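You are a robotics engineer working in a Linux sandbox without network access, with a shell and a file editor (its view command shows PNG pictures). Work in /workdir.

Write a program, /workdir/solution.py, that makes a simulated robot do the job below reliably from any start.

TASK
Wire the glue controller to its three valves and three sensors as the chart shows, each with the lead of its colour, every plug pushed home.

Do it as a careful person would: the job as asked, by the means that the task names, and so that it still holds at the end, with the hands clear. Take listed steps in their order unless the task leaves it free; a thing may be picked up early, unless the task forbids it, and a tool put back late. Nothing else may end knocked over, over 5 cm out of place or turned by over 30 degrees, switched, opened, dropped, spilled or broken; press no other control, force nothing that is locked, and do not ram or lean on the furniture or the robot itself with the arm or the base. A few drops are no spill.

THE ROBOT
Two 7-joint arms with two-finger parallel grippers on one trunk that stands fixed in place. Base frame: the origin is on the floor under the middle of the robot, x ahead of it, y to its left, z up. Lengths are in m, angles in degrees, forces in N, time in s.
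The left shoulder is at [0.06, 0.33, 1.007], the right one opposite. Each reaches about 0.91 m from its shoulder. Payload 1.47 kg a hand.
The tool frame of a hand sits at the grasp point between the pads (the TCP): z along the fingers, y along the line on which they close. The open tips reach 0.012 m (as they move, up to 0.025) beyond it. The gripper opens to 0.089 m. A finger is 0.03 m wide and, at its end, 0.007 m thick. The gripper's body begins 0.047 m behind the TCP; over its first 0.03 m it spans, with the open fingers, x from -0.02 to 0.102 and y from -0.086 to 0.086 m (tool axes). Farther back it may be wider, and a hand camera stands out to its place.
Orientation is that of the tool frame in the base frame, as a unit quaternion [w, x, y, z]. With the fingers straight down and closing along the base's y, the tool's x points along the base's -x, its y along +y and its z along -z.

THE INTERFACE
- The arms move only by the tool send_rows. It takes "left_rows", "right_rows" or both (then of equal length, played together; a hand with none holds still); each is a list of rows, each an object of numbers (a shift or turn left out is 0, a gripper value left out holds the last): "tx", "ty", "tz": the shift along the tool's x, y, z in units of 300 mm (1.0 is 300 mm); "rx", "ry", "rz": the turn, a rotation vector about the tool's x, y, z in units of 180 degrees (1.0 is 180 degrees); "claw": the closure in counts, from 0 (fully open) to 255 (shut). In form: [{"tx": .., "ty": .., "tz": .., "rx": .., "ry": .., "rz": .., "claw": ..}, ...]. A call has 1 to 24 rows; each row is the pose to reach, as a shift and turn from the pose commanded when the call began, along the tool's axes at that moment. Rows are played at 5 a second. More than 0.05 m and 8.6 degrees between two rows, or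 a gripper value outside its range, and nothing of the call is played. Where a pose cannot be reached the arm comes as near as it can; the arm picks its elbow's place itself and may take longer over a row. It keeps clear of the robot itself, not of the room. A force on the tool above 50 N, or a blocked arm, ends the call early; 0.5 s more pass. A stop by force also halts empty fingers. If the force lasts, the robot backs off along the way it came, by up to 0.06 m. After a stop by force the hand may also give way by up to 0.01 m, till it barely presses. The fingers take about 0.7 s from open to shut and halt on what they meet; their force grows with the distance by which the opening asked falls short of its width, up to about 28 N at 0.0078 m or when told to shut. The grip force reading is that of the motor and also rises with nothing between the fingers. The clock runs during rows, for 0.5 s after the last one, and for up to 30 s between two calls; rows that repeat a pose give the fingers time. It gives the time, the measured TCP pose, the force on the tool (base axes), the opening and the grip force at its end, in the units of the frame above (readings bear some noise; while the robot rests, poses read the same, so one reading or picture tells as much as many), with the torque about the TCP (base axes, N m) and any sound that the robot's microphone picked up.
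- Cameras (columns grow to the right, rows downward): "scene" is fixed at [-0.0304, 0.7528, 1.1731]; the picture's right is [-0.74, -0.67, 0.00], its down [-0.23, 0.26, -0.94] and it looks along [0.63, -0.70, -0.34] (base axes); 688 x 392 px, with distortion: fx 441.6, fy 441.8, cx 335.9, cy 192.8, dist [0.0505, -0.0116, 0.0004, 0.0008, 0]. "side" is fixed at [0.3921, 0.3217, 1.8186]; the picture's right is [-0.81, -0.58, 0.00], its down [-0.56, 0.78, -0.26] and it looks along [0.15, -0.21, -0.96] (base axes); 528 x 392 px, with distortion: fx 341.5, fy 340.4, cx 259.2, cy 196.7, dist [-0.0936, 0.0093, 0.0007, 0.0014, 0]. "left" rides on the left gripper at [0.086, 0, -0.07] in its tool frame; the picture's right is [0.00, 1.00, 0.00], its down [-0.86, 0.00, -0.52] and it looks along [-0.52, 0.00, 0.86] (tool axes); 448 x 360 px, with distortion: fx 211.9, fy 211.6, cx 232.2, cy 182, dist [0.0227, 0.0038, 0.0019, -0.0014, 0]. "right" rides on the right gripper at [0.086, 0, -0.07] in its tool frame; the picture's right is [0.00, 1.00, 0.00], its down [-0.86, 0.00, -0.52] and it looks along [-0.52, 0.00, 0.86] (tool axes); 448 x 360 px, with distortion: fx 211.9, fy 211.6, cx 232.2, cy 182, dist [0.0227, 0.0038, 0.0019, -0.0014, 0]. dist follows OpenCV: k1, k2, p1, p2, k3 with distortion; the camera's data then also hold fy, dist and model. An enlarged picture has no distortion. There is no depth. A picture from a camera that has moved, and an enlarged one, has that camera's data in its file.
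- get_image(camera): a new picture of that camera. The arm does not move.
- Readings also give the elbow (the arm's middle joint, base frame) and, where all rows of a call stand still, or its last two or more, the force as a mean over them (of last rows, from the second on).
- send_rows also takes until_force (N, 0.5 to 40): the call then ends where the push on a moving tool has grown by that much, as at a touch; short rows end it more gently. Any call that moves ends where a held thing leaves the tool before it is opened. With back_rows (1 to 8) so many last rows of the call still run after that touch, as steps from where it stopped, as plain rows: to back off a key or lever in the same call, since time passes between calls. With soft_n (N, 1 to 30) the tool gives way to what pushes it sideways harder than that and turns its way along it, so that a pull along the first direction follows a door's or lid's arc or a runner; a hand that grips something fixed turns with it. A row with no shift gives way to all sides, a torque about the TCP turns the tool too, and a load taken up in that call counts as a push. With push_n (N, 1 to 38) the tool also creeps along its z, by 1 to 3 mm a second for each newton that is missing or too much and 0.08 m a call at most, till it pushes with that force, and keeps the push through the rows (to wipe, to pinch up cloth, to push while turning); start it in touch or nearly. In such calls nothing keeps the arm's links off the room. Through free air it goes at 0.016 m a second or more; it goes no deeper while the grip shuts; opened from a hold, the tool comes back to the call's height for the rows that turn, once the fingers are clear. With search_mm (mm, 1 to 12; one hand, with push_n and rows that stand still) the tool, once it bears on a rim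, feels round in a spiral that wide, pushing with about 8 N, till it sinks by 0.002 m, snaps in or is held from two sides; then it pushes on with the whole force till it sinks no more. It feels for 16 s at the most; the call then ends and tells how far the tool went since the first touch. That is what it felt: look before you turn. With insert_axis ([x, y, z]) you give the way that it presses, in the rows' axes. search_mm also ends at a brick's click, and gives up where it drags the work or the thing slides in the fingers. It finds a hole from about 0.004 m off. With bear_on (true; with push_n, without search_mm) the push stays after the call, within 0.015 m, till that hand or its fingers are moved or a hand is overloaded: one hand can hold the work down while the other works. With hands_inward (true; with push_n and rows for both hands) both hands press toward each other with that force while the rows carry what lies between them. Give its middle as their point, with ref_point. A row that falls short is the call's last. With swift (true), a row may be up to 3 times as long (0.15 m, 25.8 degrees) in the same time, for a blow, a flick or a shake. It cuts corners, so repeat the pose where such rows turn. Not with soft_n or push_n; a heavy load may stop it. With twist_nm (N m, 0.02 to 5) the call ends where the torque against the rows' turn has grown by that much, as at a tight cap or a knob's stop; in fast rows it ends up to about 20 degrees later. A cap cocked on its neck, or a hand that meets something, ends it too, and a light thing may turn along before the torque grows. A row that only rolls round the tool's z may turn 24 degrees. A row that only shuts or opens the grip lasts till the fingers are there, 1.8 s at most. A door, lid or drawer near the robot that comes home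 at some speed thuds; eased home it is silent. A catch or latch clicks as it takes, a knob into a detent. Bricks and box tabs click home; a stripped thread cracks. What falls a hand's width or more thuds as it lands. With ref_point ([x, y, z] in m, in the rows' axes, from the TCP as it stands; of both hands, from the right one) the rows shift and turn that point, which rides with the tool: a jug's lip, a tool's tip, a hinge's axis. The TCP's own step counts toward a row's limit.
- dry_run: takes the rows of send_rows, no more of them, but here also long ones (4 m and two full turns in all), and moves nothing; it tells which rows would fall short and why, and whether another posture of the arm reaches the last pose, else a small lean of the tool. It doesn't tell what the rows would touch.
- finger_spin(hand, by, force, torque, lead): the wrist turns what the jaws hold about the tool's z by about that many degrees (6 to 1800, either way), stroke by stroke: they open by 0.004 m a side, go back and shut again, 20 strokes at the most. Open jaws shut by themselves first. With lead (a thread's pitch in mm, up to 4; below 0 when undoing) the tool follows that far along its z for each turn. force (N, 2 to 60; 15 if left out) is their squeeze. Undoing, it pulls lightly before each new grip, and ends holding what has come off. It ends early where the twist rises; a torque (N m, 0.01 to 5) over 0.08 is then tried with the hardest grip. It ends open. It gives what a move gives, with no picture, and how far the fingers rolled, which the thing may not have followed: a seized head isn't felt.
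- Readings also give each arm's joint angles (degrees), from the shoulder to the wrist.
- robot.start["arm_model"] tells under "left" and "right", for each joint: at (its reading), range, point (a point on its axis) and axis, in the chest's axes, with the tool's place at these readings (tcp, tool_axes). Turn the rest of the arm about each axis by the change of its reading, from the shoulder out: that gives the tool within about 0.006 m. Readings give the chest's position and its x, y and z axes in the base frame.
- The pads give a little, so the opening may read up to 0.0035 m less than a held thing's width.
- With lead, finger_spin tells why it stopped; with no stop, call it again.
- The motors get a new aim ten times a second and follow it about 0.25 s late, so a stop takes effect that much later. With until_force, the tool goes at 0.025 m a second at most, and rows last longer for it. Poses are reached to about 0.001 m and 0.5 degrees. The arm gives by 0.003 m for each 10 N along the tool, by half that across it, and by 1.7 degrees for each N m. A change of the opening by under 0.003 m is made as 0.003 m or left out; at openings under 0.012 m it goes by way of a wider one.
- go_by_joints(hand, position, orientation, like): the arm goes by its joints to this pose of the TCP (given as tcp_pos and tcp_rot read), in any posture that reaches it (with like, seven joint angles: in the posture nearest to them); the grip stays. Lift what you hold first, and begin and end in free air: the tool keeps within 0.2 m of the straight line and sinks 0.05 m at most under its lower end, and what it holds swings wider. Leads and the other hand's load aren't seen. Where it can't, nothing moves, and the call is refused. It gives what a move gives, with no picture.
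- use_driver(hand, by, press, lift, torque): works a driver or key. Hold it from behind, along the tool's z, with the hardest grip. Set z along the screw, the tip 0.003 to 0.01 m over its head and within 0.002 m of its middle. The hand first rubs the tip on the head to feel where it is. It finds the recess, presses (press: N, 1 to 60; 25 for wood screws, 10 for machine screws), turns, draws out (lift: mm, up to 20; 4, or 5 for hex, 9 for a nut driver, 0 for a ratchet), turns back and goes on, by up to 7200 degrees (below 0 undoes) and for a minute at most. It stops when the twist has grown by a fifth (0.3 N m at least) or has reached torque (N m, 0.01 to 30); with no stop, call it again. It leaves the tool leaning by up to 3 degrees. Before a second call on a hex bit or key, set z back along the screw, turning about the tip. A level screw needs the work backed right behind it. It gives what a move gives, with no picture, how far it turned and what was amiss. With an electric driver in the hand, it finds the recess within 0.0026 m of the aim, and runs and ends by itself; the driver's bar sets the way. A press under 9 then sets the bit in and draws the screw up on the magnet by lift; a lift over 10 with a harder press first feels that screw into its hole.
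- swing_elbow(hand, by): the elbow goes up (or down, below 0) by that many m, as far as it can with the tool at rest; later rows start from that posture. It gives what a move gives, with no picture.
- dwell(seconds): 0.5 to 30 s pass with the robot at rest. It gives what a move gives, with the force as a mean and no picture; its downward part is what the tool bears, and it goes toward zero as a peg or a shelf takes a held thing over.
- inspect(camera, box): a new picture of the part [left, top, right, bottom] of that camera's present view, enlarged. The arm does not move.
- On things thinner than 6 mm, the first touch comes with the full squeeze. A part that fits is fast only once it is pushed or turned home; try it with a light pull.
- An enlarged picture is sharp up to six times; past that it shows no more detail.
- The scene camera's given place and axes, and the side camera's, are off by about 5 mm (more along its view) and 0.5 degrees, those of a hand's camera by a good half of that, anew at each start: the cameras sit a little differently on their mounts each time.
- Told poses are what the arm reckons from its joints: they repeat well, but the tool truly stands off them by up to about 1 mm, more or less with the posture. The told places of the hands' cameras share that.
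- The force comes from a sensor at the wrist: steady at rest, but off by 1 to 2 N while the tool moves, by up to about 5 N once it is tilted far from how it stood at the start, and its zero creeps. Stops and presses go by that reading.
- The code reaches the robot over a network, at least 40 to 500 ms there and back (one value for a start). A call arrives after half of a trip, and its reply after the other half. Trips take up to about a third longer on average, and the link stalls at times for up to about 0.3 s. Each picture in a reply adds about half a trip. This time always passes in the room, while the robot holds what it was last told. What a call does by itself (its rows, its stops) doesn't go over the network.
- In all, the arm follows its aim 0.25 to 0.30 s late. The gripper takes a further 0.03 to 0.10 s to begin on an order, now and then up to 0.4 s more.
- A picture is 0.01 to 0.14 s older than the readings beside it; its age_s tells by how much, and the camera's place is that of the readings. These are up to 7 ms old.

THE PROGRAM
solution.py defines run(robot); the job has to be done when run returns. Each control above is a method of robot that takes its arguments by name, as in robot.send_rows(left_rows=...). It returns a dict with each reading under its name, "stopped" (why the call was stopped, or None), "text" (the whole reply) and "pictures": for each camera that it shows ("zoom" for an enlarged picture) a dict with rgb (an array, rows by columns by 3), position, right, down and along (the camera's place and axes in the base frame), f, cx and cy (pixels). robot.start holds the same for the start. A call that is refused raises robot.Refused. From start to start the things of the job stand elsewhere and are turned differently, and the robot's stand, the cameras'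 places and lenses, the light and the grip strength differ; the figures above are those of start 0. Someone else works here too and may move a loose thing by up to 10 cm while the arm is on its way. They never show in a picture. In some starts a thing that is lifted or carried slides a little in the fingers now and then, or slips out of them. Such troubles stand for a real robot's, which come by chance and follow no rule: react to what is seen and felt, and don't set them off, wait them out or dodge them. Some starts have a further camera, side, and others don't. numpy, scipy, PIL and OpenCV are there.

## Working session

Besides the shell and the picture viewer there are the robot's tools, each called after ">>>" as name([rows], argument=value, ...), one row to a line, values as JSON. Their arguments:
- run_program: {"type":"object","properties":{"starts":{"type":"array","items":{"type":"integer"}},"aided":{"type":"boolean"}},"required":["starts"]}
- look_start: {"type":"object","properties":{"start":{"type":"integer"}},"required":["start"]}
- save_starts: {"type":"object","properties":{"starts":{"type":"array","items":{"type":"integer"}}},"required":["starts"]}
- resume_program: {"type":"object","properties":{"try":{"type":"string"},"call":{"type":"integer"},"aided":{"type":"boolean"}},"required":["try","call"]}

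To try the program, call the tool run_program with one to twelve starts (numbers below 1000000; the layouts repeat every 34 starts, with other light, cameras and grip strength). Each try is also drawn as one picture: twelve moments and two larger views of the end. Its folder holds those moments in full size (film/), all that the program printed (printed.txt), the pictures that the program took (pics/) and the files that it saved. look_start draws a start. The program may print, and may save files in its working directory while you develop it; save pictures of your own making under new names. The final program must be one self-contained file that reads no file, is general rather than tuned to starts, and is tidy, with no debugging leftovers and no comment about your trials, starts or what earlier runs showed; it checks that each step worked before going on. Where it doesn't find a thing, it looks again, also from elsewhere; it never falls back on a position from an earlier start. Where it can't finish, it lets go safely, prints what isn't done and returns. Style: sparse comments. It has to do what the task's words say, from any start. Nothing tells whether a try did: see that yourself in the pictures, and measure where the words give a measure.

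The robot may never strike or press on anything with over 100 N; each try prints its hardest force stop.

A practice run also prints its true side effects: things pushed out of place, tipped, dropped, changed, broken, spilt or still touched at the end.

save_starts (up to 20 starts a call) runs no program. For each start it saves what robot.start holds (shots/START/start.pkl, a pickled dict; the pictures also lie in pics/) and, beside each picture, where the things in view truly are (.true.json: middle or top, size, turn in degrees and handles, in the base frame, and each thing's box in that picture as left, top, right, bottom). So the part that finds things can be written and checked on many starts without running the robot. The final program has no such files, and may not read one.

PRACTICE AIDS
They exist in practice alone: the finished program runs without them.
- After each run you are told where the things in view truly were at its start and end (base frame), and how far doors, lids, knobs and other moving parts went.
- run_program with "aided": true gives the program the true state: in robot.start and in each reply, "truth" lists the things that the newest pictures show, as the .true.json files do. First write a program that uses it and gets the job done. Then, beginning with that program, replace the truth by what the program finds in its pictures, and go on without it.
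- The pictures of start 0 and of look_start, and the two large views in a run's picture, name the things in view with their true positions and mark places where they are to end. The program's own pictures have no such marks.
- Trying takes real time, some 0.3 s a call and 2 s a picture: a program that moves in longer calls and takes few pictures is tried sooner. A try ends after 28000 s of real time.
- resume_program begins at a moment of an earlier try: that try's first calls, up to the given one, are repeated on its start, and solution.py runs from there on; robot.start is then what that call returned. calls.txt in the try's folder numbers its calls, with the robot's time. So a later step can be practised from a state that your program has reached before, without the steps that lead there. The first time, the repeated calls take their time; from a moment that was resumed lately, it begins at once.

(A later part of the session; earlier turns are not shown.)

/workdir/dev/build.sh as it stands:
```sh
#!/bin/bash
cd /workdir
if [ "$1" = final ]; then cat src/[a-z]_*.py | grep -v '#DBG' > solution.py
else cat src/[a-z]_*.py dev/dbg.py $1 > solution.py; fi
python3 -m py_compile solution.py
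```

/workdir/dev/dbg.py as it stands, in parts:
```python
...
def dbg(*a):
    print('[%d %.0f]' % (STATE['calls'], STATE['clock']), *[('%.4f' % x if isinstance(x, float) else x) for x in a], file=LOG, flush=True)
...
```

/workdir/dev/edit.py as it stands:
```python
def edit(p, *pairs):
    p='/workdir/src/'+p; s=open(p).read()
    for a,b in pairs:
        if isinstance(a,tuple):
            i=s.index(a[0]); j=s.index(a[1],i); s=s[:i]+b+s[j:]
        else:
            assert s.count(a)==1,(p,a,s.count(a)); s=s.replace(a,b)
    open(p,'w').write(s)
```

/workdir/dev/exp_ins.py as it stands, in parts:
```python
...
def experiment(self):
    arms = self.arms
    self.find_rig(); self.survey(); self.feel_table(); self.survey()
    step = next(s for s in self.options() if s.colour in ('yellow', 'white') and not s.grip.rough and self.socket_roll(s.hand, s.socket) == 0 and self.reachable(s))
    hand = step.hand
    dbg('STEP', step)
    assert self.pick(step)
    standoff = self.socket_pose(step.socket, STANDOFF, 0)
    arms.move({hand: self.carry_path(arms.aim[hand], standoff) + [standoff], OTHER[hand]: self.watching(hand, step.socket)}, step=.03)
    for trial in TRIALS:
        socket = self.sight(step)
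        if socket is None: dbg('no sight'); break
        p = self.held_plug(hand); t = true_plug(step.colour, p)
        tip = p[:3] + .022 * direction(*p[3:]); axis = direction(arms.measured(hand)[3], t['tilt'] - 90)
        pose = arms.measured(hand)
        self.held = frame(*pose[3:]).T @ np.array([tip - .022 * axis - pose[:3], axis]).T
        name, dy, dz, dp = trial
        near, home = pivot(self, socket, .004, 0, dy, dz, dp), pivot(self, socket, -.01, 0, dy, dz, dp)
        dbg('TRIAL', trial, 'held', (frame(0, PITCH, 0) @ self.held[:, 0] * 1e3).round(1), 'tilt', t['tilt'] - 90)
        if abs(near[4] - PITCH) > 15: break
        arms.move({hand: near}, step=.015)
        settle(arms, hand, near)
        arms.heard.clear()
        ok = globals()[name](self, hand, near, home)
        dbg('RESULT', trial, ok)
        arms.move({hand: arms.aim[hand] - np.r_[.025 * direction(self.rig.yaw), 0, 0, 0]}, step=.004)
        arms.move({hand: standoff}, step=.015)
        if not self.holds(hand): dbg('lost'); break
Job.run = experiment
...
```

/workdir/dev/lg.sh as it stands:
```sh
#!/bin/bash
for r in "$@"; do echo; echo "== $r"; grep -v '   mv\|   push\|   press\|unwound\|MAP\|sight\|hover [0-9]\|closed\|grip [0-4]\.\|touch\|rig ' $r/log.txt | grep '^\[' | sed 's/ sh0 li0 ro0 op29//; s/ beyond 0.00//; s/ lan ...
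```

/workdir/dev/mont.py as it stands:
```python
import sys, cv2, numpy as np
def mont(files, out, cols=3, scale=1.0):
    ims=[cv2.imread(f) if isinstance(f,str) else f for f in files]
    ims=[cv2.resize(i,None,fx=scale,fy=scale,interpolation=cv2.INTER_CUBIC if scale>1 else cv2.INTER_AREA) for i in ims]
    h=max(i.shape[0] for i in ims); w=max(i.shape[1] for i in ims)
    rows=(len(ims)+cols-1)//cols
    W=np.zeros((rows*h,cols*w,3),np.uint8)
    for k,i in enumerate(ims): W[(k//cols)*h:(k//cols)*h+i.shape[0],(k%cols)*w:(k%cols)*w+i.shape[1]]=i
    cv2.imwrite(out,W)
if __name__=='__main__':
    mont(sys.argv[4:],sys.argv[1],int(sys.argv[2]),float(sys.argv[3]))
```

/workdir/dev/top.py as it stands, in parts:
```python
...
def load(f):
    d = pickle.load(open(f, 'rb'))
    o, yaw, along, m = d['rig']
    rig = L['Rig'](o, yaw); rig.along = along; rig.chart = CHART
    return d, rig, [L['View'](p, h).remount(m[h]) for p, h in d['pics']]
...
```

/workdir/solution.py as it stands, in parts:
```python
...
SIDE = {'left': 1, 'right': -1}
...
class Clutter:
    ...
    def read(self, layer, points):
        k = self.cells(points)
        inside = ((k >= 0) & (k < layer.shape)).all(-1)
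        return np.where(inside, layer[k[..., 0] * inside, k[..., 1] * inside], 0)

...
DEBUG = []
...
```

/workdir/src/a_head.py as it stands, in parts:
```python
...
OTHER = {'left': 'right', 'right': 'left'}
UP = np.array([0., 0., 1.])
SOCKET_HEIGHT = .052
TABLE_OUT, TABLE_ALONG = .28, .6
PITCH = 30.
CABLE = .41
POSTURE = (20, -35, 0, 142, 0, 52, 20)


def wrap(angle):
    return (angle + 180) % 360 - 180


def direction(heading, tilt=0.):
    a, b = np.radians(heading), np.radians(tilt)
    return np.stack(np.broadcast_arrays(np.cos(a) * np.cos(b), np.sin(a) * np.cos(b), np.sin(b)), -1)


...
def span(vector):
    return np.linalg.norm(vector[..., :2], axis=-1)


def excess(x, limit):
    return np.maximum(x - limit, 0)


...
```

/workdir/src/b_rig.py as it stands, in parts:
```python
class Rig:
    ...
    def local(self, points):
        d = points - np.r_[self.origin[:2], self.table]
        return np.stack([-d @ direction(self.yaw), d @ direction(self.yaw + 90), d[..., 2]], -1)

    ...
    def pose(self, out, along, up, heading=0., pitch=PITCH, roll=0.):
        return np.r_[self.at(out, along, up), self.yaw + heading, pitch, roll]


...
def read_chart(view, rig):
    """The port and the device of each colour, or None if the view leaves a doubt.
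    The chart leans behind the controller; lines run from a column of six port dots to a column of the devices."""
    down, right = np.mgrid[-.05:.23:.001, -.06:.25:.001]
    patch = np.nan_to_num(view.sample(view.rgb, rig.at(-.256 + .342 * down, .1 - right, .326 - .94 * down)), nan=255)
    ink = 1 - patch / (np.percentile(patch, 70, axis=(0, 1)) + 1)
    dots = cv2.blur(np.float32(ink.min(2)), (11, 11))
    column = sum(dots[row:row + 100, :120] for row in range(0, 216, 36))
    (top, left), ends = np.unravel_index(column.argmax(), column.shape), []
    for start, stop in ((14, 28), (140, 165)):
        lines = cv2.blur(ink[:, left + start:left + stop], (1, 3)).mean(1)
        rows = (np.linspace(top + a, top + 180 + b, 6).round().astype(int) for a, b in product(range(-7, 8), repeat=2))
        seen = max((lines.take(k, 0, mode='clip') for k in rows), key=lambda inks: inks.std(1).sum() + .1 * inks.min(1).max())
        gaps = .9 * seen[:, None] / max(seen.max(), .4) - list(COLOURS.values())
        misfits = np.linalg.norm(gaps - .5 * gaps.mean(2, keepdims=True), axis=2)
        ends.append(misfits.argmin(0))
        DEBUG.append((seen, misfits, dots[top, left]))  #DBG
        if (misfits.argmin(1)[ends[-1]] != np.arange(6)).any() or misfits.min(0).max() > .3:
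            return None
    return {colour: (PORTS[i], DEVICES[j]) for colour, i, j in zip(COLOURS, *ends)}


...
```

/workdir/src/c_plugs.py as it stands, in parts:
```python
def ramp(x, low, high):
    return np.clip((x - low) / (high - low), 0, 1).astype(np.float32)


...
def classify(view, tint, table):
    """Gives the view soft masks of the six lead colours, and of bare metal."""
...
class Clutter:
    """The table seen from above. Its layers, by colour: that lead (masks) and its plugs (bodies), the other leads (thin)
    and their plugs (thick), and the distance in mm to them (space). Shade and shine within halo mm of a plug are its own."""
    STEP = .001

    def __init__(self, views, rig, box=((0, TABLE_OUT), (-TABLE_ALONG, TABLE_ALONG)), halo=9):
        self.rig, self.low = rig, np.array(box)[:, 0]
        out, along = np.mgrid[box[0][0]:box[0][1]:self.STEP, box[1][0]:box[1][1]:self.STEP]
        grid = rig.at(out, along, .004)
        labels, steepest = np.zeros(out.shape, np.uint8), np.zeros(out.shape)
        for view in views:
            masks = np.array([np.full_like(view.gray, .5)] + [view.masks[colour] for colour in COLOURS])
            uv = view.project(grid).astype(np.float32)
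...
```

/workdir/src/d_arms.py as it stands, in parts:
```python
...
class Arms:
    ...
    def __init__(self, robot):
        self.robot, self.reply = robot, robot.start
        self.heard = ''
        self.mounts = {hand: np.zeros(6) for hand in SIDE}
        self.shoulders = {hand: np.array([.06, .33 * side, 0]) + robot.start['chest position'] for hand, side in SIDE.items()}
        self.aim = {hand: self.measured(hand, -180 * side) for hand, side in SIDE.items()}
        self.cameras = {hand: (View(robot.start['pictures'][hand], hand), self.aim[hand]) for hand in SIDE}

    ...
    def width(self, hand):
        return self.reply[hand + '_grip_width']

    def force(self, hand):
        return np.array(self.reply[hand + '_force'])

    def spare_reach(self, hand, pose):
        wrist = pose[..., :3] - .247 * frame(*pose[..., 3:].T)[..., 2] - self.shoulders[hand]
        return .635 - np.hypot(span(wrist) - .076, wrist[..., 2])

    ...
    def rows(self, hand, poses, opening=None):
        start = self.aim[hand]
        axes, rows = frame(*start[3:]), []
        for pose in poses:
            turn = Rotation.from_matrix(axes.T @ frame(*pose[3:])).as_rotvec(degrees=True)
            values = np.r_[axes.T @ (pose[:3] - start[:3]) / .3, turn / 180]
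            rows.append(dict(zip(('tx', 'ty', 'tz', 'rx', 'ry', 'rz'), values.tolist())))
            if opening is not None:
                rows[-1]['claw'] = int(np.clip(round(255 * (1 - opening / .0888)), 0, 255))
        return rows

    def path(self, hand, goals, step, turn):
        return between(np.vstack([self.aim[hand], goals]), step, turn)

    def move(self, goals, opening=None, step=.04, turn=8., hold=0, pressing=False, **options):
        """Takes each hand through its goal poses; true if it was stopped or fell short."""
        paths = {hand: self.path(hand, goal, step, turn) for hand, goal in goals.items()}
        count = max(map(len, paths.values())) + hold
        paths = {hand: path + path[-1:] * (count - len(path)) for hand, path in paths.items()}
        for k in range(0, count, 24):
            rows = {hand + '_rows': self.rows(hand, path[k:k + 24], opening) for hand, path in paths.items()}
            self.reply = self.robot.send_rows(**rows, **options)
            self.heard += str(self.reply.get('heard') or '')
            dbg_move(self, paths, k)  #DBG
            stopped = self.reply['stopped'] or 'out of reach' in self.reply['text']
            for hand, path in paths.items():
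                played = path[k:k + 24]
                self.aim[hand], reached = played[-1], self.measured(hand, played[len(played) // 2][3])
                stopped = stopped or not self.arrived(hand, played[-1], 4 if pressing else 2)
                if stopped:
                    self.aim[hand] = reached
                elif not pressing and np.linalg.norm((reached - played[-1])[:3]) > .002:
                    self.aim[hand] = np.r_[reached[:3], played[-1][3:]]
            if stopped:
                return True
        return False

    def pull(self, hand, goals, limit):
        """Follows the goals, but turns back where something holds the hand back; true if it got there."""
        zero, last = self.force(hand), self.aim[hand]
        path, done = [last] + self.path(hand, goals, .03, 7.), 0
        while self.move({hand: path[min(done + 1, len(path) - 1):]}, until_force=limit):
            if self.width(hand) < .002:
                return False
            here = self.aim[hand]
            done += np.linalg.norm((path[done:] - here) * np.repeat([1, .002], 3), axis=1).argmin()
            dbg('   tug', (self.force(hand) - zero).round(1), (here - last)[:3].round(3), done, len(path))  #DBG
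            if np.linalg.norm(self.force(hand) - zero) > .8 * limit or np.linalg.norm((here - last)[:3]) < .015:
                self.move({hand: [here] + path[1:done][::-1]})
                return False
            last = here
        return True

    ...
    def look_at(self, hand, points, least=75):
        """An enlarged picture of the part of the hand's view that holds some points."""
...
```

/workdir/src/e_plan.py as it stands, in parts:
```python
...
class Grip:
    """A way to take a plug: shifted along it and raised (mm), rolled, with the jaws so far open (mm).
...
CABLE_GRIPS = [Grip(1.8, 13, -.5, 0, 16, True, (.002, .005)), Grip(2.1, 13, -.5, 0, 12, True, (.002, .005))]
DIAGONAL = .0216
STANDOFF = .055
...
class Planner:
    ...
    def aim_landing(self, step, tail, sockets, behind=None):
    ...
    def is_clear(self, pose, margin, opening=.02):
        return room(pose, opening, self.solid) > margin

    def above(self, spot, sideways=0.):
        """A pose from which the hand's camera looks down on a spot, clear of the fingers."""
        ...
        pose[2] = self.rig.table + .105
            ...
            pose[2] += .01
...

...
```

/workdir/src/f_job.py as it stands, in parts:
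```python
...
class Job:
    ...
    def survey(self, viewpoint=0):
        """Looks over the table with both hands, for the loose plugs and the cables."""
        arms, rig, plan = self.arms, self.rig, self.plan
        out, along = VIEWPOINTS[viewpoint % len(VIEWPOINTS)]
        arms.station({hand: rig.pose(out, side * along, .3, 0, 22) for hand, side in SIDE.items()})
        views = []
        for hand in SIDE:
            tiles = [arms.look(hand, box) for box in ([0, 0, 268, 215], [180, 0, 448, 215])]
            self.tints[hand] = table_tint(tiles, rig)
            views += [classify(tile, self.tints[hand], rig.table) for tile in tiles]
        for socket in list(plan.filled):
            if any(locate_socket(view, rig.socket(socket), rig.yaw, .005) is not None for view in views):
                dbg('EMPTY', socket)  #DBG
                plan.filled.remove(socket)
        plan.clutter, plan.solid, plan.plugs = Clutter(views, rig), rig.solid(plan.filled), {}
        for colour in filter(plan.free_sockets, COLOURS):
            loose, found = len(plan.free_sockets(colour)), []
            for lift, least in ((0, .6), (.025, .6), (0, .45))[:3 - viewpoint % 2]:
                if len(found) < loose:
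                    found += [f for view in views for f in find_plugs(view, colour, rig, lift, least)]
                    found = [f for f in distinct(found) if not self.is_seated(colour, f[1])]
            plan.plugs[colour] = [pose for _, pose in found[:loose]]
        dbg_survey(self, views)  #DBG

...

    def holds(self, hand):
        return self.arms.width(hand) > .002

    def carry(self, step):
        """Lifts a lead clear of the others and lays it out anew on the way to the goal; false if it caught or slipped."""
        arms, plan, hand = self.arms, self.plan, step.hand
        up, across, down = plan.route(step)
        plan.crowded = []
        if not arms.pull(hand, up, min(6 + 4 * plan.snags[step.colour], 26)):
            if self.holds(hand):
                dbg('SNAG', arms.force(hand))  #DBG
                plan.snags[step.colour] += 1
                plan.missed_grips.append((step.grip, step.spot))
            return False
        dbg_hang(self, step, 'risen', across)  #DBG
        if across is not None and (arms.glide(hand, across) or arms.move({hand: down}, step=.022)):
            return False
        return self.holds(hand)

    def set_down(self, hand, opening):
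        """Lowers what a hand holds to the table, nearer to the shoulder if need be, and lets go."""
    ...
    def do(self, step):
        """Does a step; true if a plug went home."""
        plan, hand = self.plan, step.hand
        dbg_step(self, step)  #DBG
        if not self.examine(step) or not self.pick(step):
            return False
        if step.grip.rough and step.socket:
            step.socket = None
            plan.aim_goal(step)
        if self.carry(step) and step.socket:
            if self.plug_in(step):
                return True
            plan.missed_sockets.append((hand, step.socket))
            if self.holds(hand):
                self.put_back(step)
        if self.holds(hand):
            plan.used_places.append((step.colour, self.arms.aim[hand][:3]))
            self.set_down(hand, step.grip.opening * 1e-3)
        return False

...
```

View /workdir/runs/030_start58/film.png

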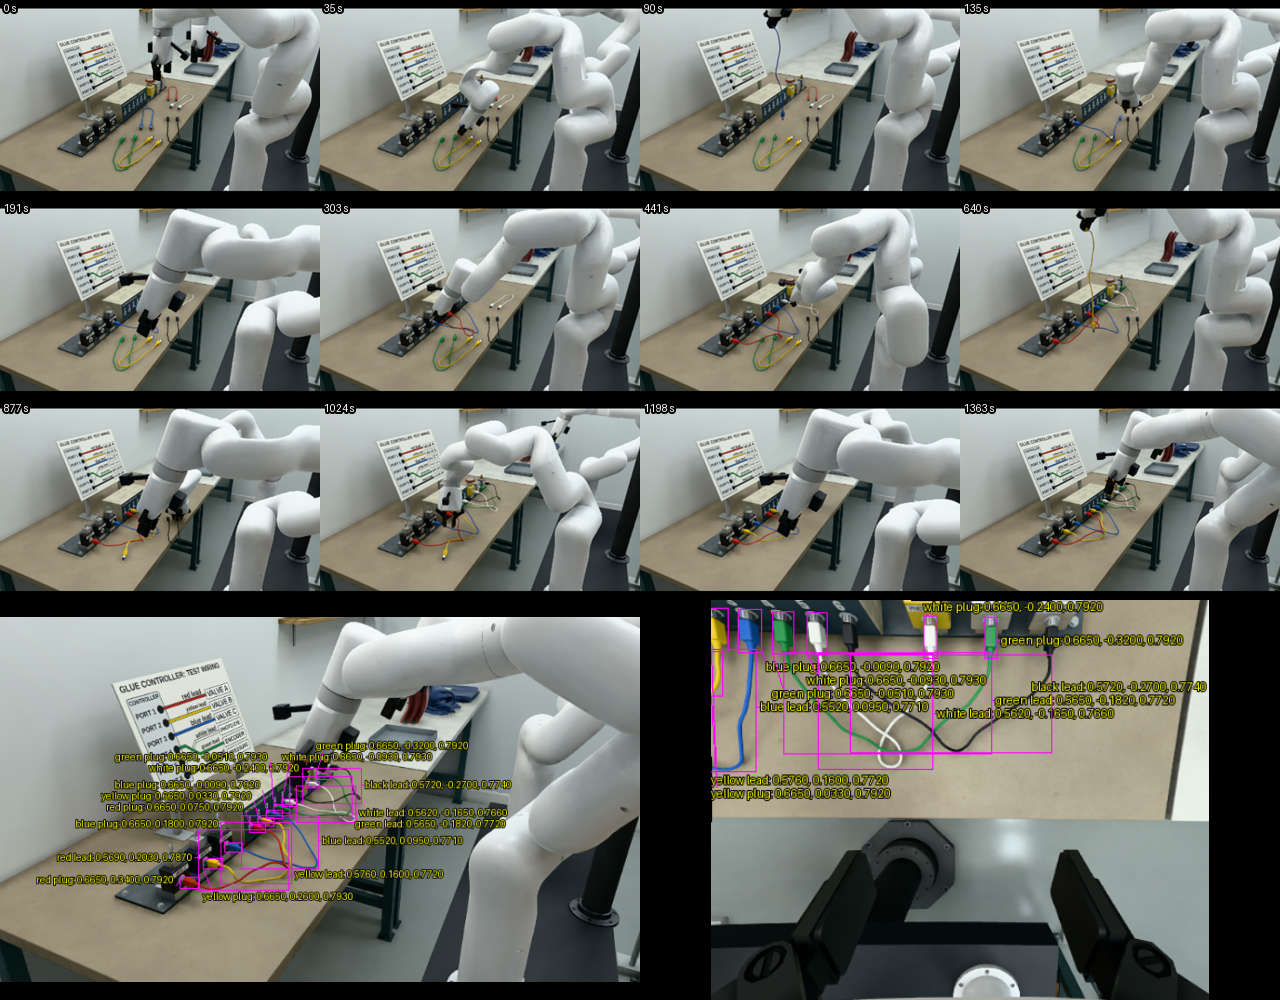

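```bash
cd /workdir; grep -n -B6 -A3 thud runs/030_start35/log.txt | cut -c1-230; echo; dev/lg.sh runs/030_start58 | cut -c1-200 | tail -62
```

```text
32-[37 52] hover 0.94 [ 0.1262 -0.2107  0.0088] [113.9   1.8] true-est [1.1, -1.4, -1.0] tilt 0
33-[37 52] grip 0.0 sh0 li0 ro0 op29 (126 -211 114)
34-[38 53]    mv r [0.459, -0.251, 0.816, 113.885, 30.0, 0.0] err  F [1.0, 0.5, 0.2] w 0.0292 [108, -38, -107, 132, -11, 50, -105]  
35-[39 56]    mv r [0.459, -0.251, 0.771, 113.885, 30.0, 0.0] err  F [0.7, 0.6, 0.1] w 0.0292 [114, -42, -116, 132, -16, 44, -104]  
36-[40 57]    mv r [0.459, -0.251, 0.771, 113.885, 30.0, 0.0] err  F [0.7, 0.3, 0.2] w 0.0151 [114, -42, -116, 132, -16, 44, -104]  
37-[40 57] closed 0.0151 short -0.0008 False
38:[41 60]    mv r [0.535, -0.206, 1.245, 14.604, 30.0, 0.0] err [-75.2, -44.6, -402.8, 98.8, -0.2, 0.2] F [0.7, 0.7, 0.3] w 0.0000 [104, -36, -102, 131, -9, 53, -104] stopped in row 4 (right hand): the held thing left the tool; t
39-[42 64]    mv l [0.336, 0.231, 1.04, -0.072, 22.0, 0.0] err  F [-0.4, -0.1, 0.0] w 0.0888 [27, -56, 0, 154, -11, 63, 30]  
40-[42 64]    mv r [0.335, -0.289, 1.04, -0.072, 22.0, 0.0] err  F [-0.4, -0.6, -0.2] w 0.0888 [10, -62, 1, 157, -4, 63, 12]  
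41-[46 64] MAP red:(127 -205 112),(82 -191 114) yel:(181 239 -91),(231 239 -91) blu:(86 36 105),(38 49 107) gre:(89 262 -123),(47 235 -124) whi:(174 -249 86),(224 -244 85) bla:(182 -165 -103),(231 -155 -101)


== runs/030_start58

[16 24] chart {'red': ('port 1', 'valve A'), 'yellow': ('port 2', 'valve B'), 'blue': ('port 3', 'valve C'), 'green': ('port 4', '
[33 50] dry left hand would fall short: row 2 (row 2: the arm is stretched; short by 0.014 m and 5.0 degrees; another posture of t
[34 50] blue left 1.1 (146 101 114) -> valve C landing (130 -10 -87) +
[67 127] blue left -7.8 (148 -1 -77) -> port 3 +
[97 180] red right 1.0 (136 -262 113) -> port 1 landing (100 -120 -80) +
[131 258] red left -8.2 (101 -112 -67) -> valve A +
[162 336] white right 1.2 (146 -160 91) -> port 5 landing (100 -280 -79) +
[196 412] white right -8.3 (90 -205 -60) -> photo eye +
[228 466] green left 0.8 (79 254 -79) -> port 4 landing (130 -250 -87) +
[263 546] green right -7.7 (157 -281 -89) -> encoder +
[294 601] yellow left 1.1 (257 222 -146) -> port 2 landing (140 370 90) +
[327 676] yellow left -2.7 (71 329 50) sh10 li3.8 ro0 op22 rough -> (160 350 111)
[344 709] yellow left -7.4 (142 354 92) -> valve B
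[351 724] pick failed [-0.0006  0.0006 -0.0005  0.1656  0.0222  0.2233] False
[359 730] yellow left -5.6 (141 354 93) sh0 li0 ro0 op22 -> valve B
[366 746] pick failed [-0.0007 -0.0001 -0.0002  0.0662  0.2306 -0.1287] False
[374 753] yellow left -3.9 (140 354 92) sh3 li0 ro0 op22 -> valve B
[381 768] pick failed [-0.0005  0.0003 -0.0002 -0.0761 -0.2399  0.0762] False
[389 775] yellow left -2.4 (140 354 94) sh-3 li0 ro0 op22 -> valve B
[402 806] held askew [ 0.6449  0.2603  0.8074  0.2214 43.6288  0.    ] 0.0072
[415 837] yellow left -1.0 (152 348 109) sh-3 li0 ro0 op22 -> valve B
[422 853] pick failed [ 0.      0.0004 -0.0006 -0.0704  0.0531 -0.0248] False
[431 861] black right 1.5 (231 -35 -66) -> port 6 landing (130 -330 -87) +
[465 937] black right -8.1 (109 -295 -72) -> pressure +
[495 992] yellow left 1.0 (152 350 109) sh0 li3.8 ro0 op24 -> valve B
[499 1002] grip 5.0 sh0 li3.8 ro0 op24 (152 350 104)
[502 1009] pick failed [-0.0005 -0.      0.0008 -0.0012  0.2348  0.1298] False
[510 1016] yellow left 2.3 (138 315 109) sh13 li-0.5 ro0 op16 rough beyond 0.04 -> (180 -30 -144)
[526 1068] yellow left -2.6 (198 -1 -76) -> valve B +
```

```bash
cd /workdir; awk -v a=344 -v b=426 '{n=substr($1,2)+0} n>=a && n<=b' runs/030_start58/log.txt | grep -v ' mv ' | cut -c1-200; python3 - <<'E'
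import sys,glob; sys.path.insert(0,'dev')
from top import load
from mont import mont
import numpy as np
ims=[]
for f in sorted(glob.glob('runs/030_start58/*_hover.pkl')):
    n=int(f.split('/')[-1][:3])
    if 344<n<500:
        d,rig,v=load(f)
        if d['colour']=='yellow': ims.append(np.ascontiguousarray(v[0].rgb[...,::-1].astype(np.uint8))); print(n, ims[-1].shape)
mont(ims[:6],'/tmp/a.png',3)
E
```

```text
[344 709] STEP yellow left cost -7.4 (142 354 92) sh0 li0 ro0 op29 beyond 0.00 -> valve B landing -
[348 718] hover 0.70 [0.1419 0.3544 0.0141] [ 90.5 -12.8] true-est [-0.0, -0.1, -2.1] tilt -16
[348 718] grip 0.0 sh0 li0 ro0 op29 (142 354 91)
[351 724] closed 0.0216 short -0.0005 False
[351 724] pick failed [-0.0006  0.0006 -0.0005  0.1656  0.0222  0.2233] False
[358 730] MAP yel:(141 354 93) bla:(232 -35 -66),(186 -15 -60)
[359 730] STEP yellow left cost -5.6 (141 354 93) sh0 li0 ro0 op22 beyond 0.00 -> valve B landing -
[363 740] hover 0.74 [0.1409 0.3545 0.012 ] [ 92.1 -10.1] true-est [-0.1, -0.2, -0.1] tilt -15
[363 740] grip 1.3 sh0 li0 ro0 op22 (141 354 92)
[366 746] closed 0.0216 short -0.0002 False
[366 746] pick failed [-0.0007 -0.0001 -0.0002  0.0662  0.2306 -0.1287] False
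[373 753] MAP yel:(140 354 92) bla:(231 -35 -66),(186 -15 -60)
[374 753] STEP yellow left cost -3.9 (140 354 92) sh3 li0 ro0 op22 beyond 0.00 -> valve B landing -
[378 762] hover 0.75 [0.1403 0.3547 0.0119] [92.  -9.8] true-est [-0.7, -0.4, 0.1] tilt -14
[378 762] grip 2.5 sh3 li0 ro0 op22 (140 355 92)
[381 768] closed 0.0216 short -0.0002 False
[381 768] pick failed [-0.0005  0.0003 -0.0002 -0.0761 -0.2399  0.0762] False
[388 775] MAP yel:(140 354 94) bla:(233 -35 -68),(188 -15 -61)
[389 775] STEP yellow left cost -2.4 (140 354 94) sh-3 li0 ro0 op22 beyond 0.00 -> valve B landing -
[393 784] hover 0.72 [0.1383 0.3553 0.006 ] [95.4 -2.9] true-est [-2.6, -1.0, 5.9] tilt -14
[393 784] grip 4.4 sh-3 li0 ro0 op22 (138 355 95)
[396 791] closed 0.0151 short 0.0001 False
[402 806] sight est-exp [ -0.9  -1.9   4.3   0.  -14.7] tilt -14.5 socket [ 0.9 -0.8  0. ] [True, True] [0.53 0.43] true-est [0.2, 1.9, -0.9] tilt -12
[402 806] held askew [ 0.6449  0.2603  0.8074  0.2214 43.6288  0.    ] 0.0072
[410 837]    unwound right [9.8, -43.9, -13.0, 148.2, -10.6, 53.1, 3.1] [-0.0005 -0.0003 -0.0002  0.0036  0.1477 -0.044 ] None
[414 837] MAP yel:(152 348 109) bla:(233 -36 -67),(188 -16 -61)
[415 837] STEP yellow left cost -1.0 (152 348 109) sh-3 li0 ro0 op22 beyond 0.00 -> valve B landing -
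[419 846] hover 0.60 [0.1523 0.3504 0.0157] [104.3 -22.8] true-est [-0.6, 0.0, 0.2] tilt -28
[419 846] grip 3.5 sh-3 li0 ro0 op22 (152 350 104)
[422 853] closed 0.0216 short -0.0006 False
[422 853] pick failed [ 0.      0.0004 -0.0006 -0.0704  0.0531 -0.0248] False
[426 861]    unwound left [15.3, -33.8, 2.5, 142.7, -6.9, 50.5, 21.2] [-0.      0.     -0.0001 -0.0653 -0.0989  0.2032] None
348 (358, 448, 3)
363 (358, 448, 3)
378 (358, 448, 3)
393 (358, 448, 3)
419 (358, 448, 3)
499 (358, 448, 3)
```

View /tmp/a.png

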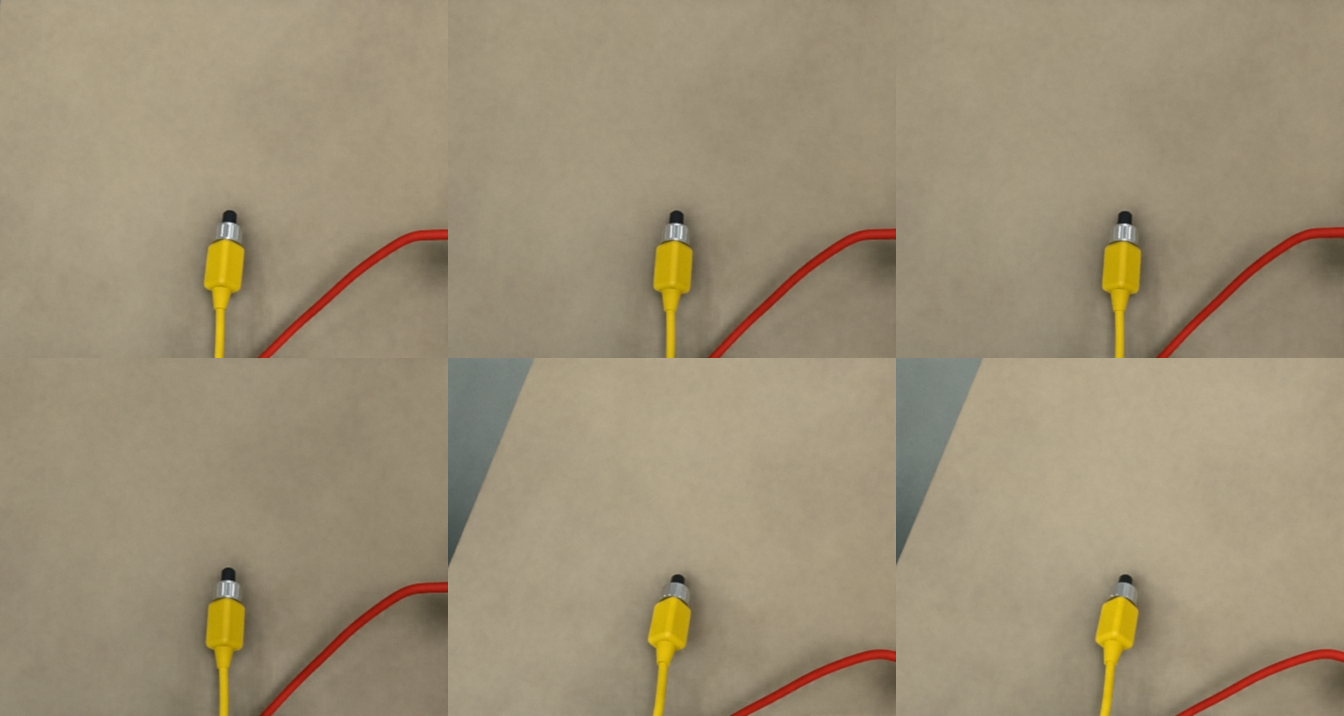

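```bash
cd /workdir; python3 - <<'E'
import glob,re
for f in sorted(glob.glob('runs/0[23][0-9]_start*/log.txt')):
    L=[l for l in open(f) if ' mv ' not in l and '   push' not in l]
    for i,l in enumerate(L):
        m=re.search(r'\] closed ([\d.]+)',l)
        if m and float(m.group(1))>.0186:
            nxt=[]
            for k in L[i+1:i+12]:
                if 'MAP' in k: break
                nxt.append(' '.join(k.split()[2:5]))
            st=[k for k in L[:i] if 'STEP' in k][-1]
            print(f.split('/')[1], m.group(1), 'rough' in L[i-1], st.split('->')[1].split('landing')[0], '|', '; '.join(nxt)[:100])
E
grep -h "w 0.02[12]" runs/030_start58/log.txt | awk '{for(i=1;i<=NF;i++) if($i=="w") print $(i+1)}' | sort | uniq -c; python3 - <<'E'
import pickle
d=pickle.load(open('/workdir/shots/1/start.pkl','rb')); print([k for k in d])
E
```

```text
020_start12 0.0208 True  encoder  | pick failed [
024_start26 0.0216 True  encoder  | pick failed [-0.0012; unwound right [3.8,
026_start55 0.0213 False  valve B  | sight est-exp [; PUSH valve B; unwound left [22.8,
026_start56 0.0200 False  port 6  | sight est-exp [-3.1; PUSH port 6; sight est-exp [-0.4; held askew [; unwound left [16.3,
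030_start57 0.0217 False  valve A  | pick failed [-0.; unwound left [15.1,
030_start58 0.0216 False  valve B  | pick failed [-0.0006
030_start58 0.0216 False  valve B  | pick failed [-0.0007
030_start58 0.0216 False  valve B  | pick failed [-0.0005
030_start58 0.0216 False  valve B  | pick failed [; unwound left [15.3,
030_start58 0.0216 False  valve B  | pick failed [-0.0005
     13 0.0216
      2 0.0225
['stopped', 'text', 'clock', 'left_tcp_pos', 'left_tcp_rot', 'left_force', 'left_torque', 'left_grip_width', 'left_gripper_force', 'left_joint angles', 'left_elbow', 'right_tcp_pos', 'right_tcp_rot', 'right_force', 'right_torque', 'right_grip_width', 'right_gripper_force', 'right_joint angles', 'right_elbow', 'chest position', 'chest axes', 'pictures', 'arm_model']
```

```bash
cd /workdir; ls runs/030_start35 | grep -v pkl; sed -n 38,44p runs/030_start35/calls.txt | cut -c1-300; grep -h "held thing left" runs/030_start35/log.txt | cut -c150-600; grep -ho "stopped in row.*" runs/030*/log.txt | sed 's/[0-9]\+/N/g' | cut -c1-80 | sort | uniq -c
```

```text
calls.txt
film
film.png
log.txt
pics
printed.txt
solution.py
38 53.3 s send_rows
39 55.9 s send_rows
40 57.0 s send_rows
41 60.3 s send_rows
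42 63.9 s send_rows
43 64.0 s inspect
44 64.2 s inspect
, -9, 53, -104] stopped in row 4 (right hand): the held thing left the tool; the commanded pose is now the thud
     23 stopped in row N (left hand): the force on the tool changed by as much as was as
     15 stopped in row N (right hand): the force on the tool changed by as much as was a
      1 stopped in row N (right hand): the held thing left the tool; the commanded pose 
```

```bash
cd /workdir; grep -A8 "closed 0.0213" runs/026_start55/log.txt | head -0; awk '/closed 0.0213/{f=1} f&&/PUSH/{print; exit}' runs/026_start55/log.txt; python3 - <<'E'
import sys; sys.path.insert(0,'dev')
from edit import edit
edit('e_plan.py', ("DIAGONAL = .0216", "DIAGONAL = .0225"))
edit('d_arms.py', ("""        self.heard = ''
        self.mounts""", """        self.heard, self.shut = '', dict.fromkeys(SIDE, False)
        self.mounts"""),
("""    def force(self, hand):""", """    def holds(self, hand):
        return self.shut[hand] and self.width(hand) > .002

    def force(self, hand):"""),
("""        for k in range(0, count, 24):
""", """        if opening is not None:
            self.shut.update(dict.fromkeys(goals, opening == 0))
        for k in range(0, count, 24):
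"""),
("if self.width(hand) < .002:", "if not self.holds(hand):"))
edit('f_job.py', ("""    def holds(self, hand):
        return self.arms.width(hand) > .002

""", ""),
("""        for hand in SIDE:
            if self.holds(hand) and self.arms.width(hand) < DIAGONAL:
                self.set_down(hand, .025)
""", """        for hand in filter(self.arms.holds, SIDE):
            self.set_down(hand, .025)
"""),
("""        plan, hand = self.plan, step.hand
        dbg_step""", """        arms, plan, hand = self.arms, self.plan, step.hand
        dbg_step"""),
("""            plan.used_places.append((step.colour, self.arms.aim[hand][:3]))
            self.set_down(hand, step.grip.opening * 1e-3)
""", """            plan.used_places.append((step.colour, arms.aim[hand][:3]))
            self.set_down(hand, step.grip.opening * 1e-3)
        else:
            print(f'The {step.colour} lead slipped out of the fingers; looking for it again.')
"""))
p='src/f_job.py'; s=open(p).read(); s=s.replace('self.holds(hand)','arms.holds(hand)'); open(p,'w').write(s)
edit('b_rig.py', ("        DEBUG.append((seen, misfits, dots[top, left]))  #DBG\n", "        DEBUG.append((seen, misfits, dots[top, left]))  #DBG\n"))
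E
grep -n "holds" src/*.py; dev/build.sh final; wc solution.py; awk 'length>125{print FILENAME": "FNR": "length}' solution.py; python3 -m pyflakes solution.py 2>&1 | head -3; python3 - <<'E'
import ast,builtins,re
src=open('/workdir/solution.py').read(); t=ast.parse(src)
defs=set()
for n in ast.walk(t):
    if isinstance(n,(ast.FunctionDef,ast.ClassDef)): defs.add(n.name)
for n in t.body:
    if isinstance(n,ast.Assign):
        for x in ast.walk(n.targets[0]):
            if isinstance(x,ast.Name): defs.add(x.id)
    if isinstance(n,(ast.Import,ast.ImportFrom)):
        for a in n.names: defs.add(a.asname or a.name)
print('unused', [d for d in defs if len(re.findall(r'\b'+d+r'\b',src))<2])
# unused locals, undefined names
top=defs|set(dir(builtins))
def check(f, outer):
    st={x.id for x in ast.walk(f) if isinstance(x,ast.Name) and isinstance(x.ctx,ast.Store)}|{a.arg for x in ast.walk(f) if isinstance(x,ast.arguments) for a in x.args+([x.kwarg] if x.kwarg else [])+([x.vararg] if x.vararg else [])}|{x.name for x in ast.walk(f) if isinstance(x,ast.ExceptHandler)}
    ld={x.id for x in ast.walk(f) if isinstance(x,ast.Name) and isinstance(x.ctx,ast.Load)}
    if st-ld-{'_','self',None}: print(f.name,'unused',st-ld-{'_','self',None})
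    if ld-st-outer: print(f.name,'UNDEFINED',ld-st-outer)
for n in t.body:
    for f in ([n] if isinstance(n,ast.FunctionDef) else [x for x in n.body if isinstance(x,ast.FunctionDef)] if isinstance(n,ast.ClassDef) else []): check(f, top)
attrs=set(re.findall(r'self\.(\w+)',src)); print('attrs once', [a for a in attrs if len(re.findall(r'\.'+a+r'\b',src))<2 and 'def '+a not in src])
E
```

```text
[292 604] PUSH valve B home
src/d_arms.py:34:    def holds(self, hand):
src/d_arms.py:100:        """Follows the goals, but turns back where something holds the hand back; true if it got there."""
src/d_arms.py:104:            if not self.holds(hand):
src/d_arms.py:154:        """An enlarged picture of the part of the hand's view that holds some points."""
src/e_plan.py:231:    def holds(self, hand, colour, spots, grips):
src/e_plan.py:233:        holds = []
src/e_plan.py:240:                holds.append(Step(total, hand, colour, spot, grip, beyond, cost - grip.cost, backward=backward))
src/e_plan.py:241:        return sorted(holds, key=lambda step: step.cost)[:2]
src/e_plan.py:246:        holds = self.holds(hand, colour, [(plug, 0., False) for plug in self.plugs[colour]], PLUG_GRIPS)
src/e_plan.py:247:        if not holds or holds[0].cost > 1.5 or self.stalled:
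src/e_plan.py:248:            holds += self.holds(hand, colour, self.cable_spots(colour), CABLE_GRIPS)
src/e_plan.py:249:        for hold in holds:
src/f_job.py:179:            if arms.holds(hand):
src/f_job.py:187:        return arms.holds(hand)
src/f_job.py:190:        """Lowers what a hand holds to the table, nearer to the shoulder if need be, and lets go."""
src/f_job.py:311:            socket = self.sight(step, doubt) if arms.holds(hand) and arms.arrived(hand, standoff, 3) else None
src/f_job.py:321:                if ended != 'rim' or not arms.holds(hand):
src/f_job.py:348:            if arms.holds(hand):
src/f_job.py:350:        if arms.holds(hand):
src/f_job.py:381:        """Lays down what a hand still holds."""
src/f_job.py:382:        for hand in filter(self.arms.holds, SIDE):
 1329  8782 71161 solution.py
solution.py: 196: 126
solution.py: 277: 127
solution.py: 466: 128
solution.py: 477: 126
solution.py: 699: 127
solution.py: 722: 128
solution.py: 842: 126
solution.py: 884: 129
solution.py: 966: 134
solution.py: 1156: 136
python3.13: No module named pyflakes
unused []
attrs once []
```

```bash
cd /workdir; awk 'length>124{print FNR": "$0}' solution.py; grep -n -B3 -A1 -E "^(class Rig|def ramp|def room|@dataclass\(frozen|VIEWPOINTS)" solution.py | cut -c1-90; tail -5 solution.py | cat -A | cut -c1-60
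```

```text
196:         seen = max((lines.take(k, 0, mode='clip') for k in rows), key=lambda inks: inks.std(1).sum() + .1 * inks.min(1).max())
277:     masks = {colour: ramp(strength, low, low + .33) * ramp(np.abs(wrap(hue - middle)), 33, 21) for colour, middle, low in hues}
390:     and their plugs (thick), and the distance in mm to them (space). Shade and shine within halo mm of a plug are its own."""
466:     gaps = (np.maximum(boxes[:, 0] - x, x - boxes[:, 1]), np.abs(y) - boxes[:, 2], np.maximum(boxes[:, 3] - z, z - boxes[:, 4]))
477:         self.shoulders = {hand: np.array([.06, .33 * side, 0]) + robot.start['chest position'] for hand, side in SIDE.items()}
637:     + [Grip(2., 0, lift, side * roll, 22, True, (.011, .0185)) for roll, lift in ((15, 4.4), (26, 7.2)) for side in (1, -1)])
699:         return abs(roll) / 40 + .3 * (self.rig.along[socket] * SIDE[hand] < 0) + .8 * self.missed_sockets.count((hand, socket))
722:             if grip.cost < best[0] and self.arms.spare_reach(hand, pose) > 0 and self.is_clear(pose, .003, grip.opening * 1e-3):
832:             cost += 60 * excess(np.maximum(span(over[:, :3] - anchor), span(end[:, :3] - anchor)), CABLE - step.beyond - .07)
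842:             return cost[k] + .5 * self.aim_landing(step, step.goal[:3] - .03 * direction(step.goal[3]), sockets, step.goal[3])
884:                 step.cost += rank + .5 * self.idle_steps[colour] + 8 * min(self.rig.local(p[:3])[0] for p in plugs + [step.spot])
966:                 arms.move({hand: rig.pose(out, side * along, .17, side * heading, PITCH, side * roll) for hand, side in SIDE.items()})
1156:         own, side = views = self.last_views = [classify(arms.look_at(h, points), self.tints[h], rig.table) for h in (hand, OTHER[hand])]
123-        return cv2.remap(image, uv[..., 0], uv[..., 1], cv2.INTER_LINEAR, borderValue=
124-
125-
126:class Rig:
127-    """The row of sockets. Its axes: out from the faces toward the robot, along to the
--
252-    return apply(x), {name for _, name, _, _ in seen}
253-
254-
255:def ramp(x, low, high):
256-    return np.clip((x - low) / (high - low), 0, 1).astype(np.float32)
--
455-        return length
456-
457-
458:def room(pose, opening, solid):
459-    """The distance from the hand at a pose to the nearest of some points."""
--
613-        return self.look(hand, np.r_[middle - half, middle + half].round().astype(int)
614-
615-
616:@dataclass(frozen=True)
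617-class Grip:
--
943-        return False
944-
945-
946:VIEWPOINTS = ((.245, .26), (.21, .19), (.27, .33))
947-SEARCH = [(0, 0)] + [(.0022 * np.sin(a), .0022 * np.cos(a)) for a in np.arange(6) * np
            print('The robot refused a call:', refusal)$
            job.release()$
    print('Not plugged: ' + ', '.join(job.unplugged()) if jo
$
$
```

```bash
cd /workdir; python3 - <<'E'
import sys; sys.path.insert(0,'dev')
from edit import edit
edit('a_head.py', ("""SOCKET_HEIGHT = .052
TABLE_OUT, TABLE_ALONG = .28, .6
PITCH = 30.
CABLE = .41
POSTURE = (20, -35, 0, 142, 0, 52, 20)
""", """SOCKET_HEIGHT = .052
TABLE_OUT, TABLE_ALONG = .28, .6
CABLE, HANG = .41, .46  # a cable's length, and how far a lead hangs below the hand
DIAGONAL = .0225  # the widest that a plug can be between the fingers
PITCH = 30.
STANDOFF = .055
POSTURE = (20, -35, 0, 142, 0, 52, 20)
VIEWPOINTS = ((.245, .26), (.21, .19), (.27, .33))
SEARCH = [(0, 0)] + [(.0022 * np.sin(a), .0022 * np.cos(a)) for a in np.arange(6) * np.pi / 3]
"""))
edit('b_rig.py', ("""        seen = max((lines.take(k, 0, mode='clip') for k in rows), key=lambda inks: inks.std(1).sum() + .1 * inks.min(1).max())
""", """        seen = max((lines.take(k, 0, mode='clip') for k in rows),
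                   key=lambda inks: inks.std(1).sum() + .1 * inks.min(1).max())
"""))
edit('c_plugs.py', ("""    masks = {colour: ramp(strength, low, low + .33) * ramp(np.abs(wrap(hue - middle)), 33, 21) for colour, middle, low in hues}
""", """    masks = {colour: ramp(strength, low, low + .33) * ramp(np.abs(wrap(hue - middle)), 33, 21)
             for colour, middle, low in hues}
"""),
('''    """The table seen from above. Its layers, by colour: that lead (masks) and its plugs (bodies), the other leads (thin)
    and their plugs (thick), and the distance in mm to them (space). Shade and shine within halo mm of a plug are its own."""
''', '''    """The table seen from above. Its layers, by colour: that lead (masks) and its plugs (bodies),
    the other leads (thin) and their plugs (thick), and the distance in mm to them (space).
    Shade and shine within halo mm of a plug count as its own."""
'''))
edit('d_arms.py', ("""    gaps = (np.maximum(boxes[:, 0] - x, x - boxes[:, 1]), np.abs(y) - boxes[:, 2], np.maximum(boxes[:, 3] - z, z - boxes[:, 4]))
""", """    low_x, high_x, half_y, low_z, high_z = boxes.T
    gaps = np.maximum(low_x - x, x - high_x), np.abs(y) - half_y, np.maximum(low_z - z, z - high_z)
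"""),
("""        self.shoulders = {hand: np.array([.06, .33 * side, 0]) + robot.start['chest position'] for hand, side in SIDE.items()}
""", """        chest = np.array(robot.start['chest position'])
        self.shoulders = {hand: chest + [.06, .33 * side, 0] for hand, side in SIDE.items()}
"""))
edit('e_plan.py', ("""DIAGONAL = .0225
STANDOFF = .055
HANG = .46
""", ""),
("""    + [Grip(2., 0, lift, side * roll, 22, True, (.011, .0185)) for roll, lift in ((15, 4.4), (26, 7.2)) for side in (1, -1)])
""", """    + [Grip(2., 0, lift, roll, 22, True, (.011, .0185)) for roll, lift in ((15, 4.4), (-15, 4.4), (26, 7.2), (-26, 7.2))])
"""),
("""        return abs(roll) / 40 + .3 * (self.rig.along[socket] * SIDE[hand] < 0) + .8 * self.missed_sockets.count((hand, socket))
""", """        far_side = self.rig.along[socket] * SIDE[hand] < 0
        return abs(roll) / 40 + .3 * far_side + .8 * self.missed_sockets.count((hand, socket))
"""),
("""            if grip.cost < best[0] and self.arms.spare_reach(hand, pose) > 0 and self.is_clear(pose, .003, grip.opening * 1e-3):
""", """            if (grip.cost < best[0] and self.arms.spare_reach(hand, pose) > 0
                    and self.is_clear(pose, .003, grip.opening * 1e-3)):
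"""),
("""            cost += 60 * excess(np.maximum(span(over[:, :3] - anchor), span(end[:, :3] - anchor)), CABLE - step.beyond - .07)
""", """            farthest = np.maximum(span(over[:, :3] - anchor), span(end[:, :3] - anchor))
            cost += 60 * excess(farthest, CABLE - step.beyond - .07)
"""),
("""            return cost[k] + .5 * self.aim_landing(step, step.goal[:3] - .03 * direction(step.goal[3]), sockets, step.goal[3])
""", """            tail = step.goal[:3] - .03 * direction(step.goal[3])
            return cost[k] + .5 * self.aim_landing(step, tail, sockets, step.goal[3])
"""),
("""                step.cost += rank + .5 * self.idle_steps[colour] + 8 * min(self.rig.local(p[:3])[0] for p in plugs + [step.spot])
""", """                innermost = min(self.rig.local(p[:3])[0] for p in plugs + [step.spot])
                step.cost += rank + .5 * self.idle_steps[colour] + 8 * innermost
"""),
("def holds(self, hand, colour, spots, grips):", "def best_holds(self, hand, colour, spots, grips):"),
("holds = self.holds(hand,", "holds = self.best_holds(hand,"),
("holds += self.holds(hand,", "holds += self.best_holds(hand,"))
edit('f_job.py', ("""VIEWPOINTS = ((.245, .26), (.21, .19), (.27, .33))
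SEARCH = [(0, 0)] + [(.0022 * np.sin(a), .0022 * np.cos(a)) for a in np.arange(6) * np.pi / 3]


""", ""),
("""                arms.move({hand: rig.pose(out, side * along, .17, side * heading, PITCH, side * roll) for hand, side in SIDE.items()})
""", """                arms.move({hand: rig.pose(out, side * along, .17, side * heading, PITCH, side * roll)
                           for hand, side in SIDE.items()})
"""),
("""        own, side = views = self.last_views = [classify(arms.look_at(h, points), self.tints[h], rig.table) for h in (hand, OTHER[hand])]
""", """        views = [classify(arms.look_at(h, points), self.tints[h], rig.table) for h in (hand, OTHER[hand])]
        own, side = self.last_views = views
"""))
E
cat > dev/build.sh <<'E'
#!/bin/bash
cd /workdir
if [ "$1" = final ]; then cat src/[a-z]_*.py | grep -v '#DBG' | python3 -c "import sys; print(sys.stdin.read().rstrip())" > solution.py
else cat src/[a-z]_*.py dev/dbg.py $1 > solution.py; fi
python3 -m py_compile solution.py
E
dev/build.sh final; awk 'length>124{print FNR": "length}' solution.py; grep -n -i -E "dbg|debug|truth|start [0-9]|open\(" solution.py; mkdir -p old/v9; cp src/*.py old/v9; cp solution.py old/v9/solution_final.py; dev/build.sh
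```

```text
(no output)
```

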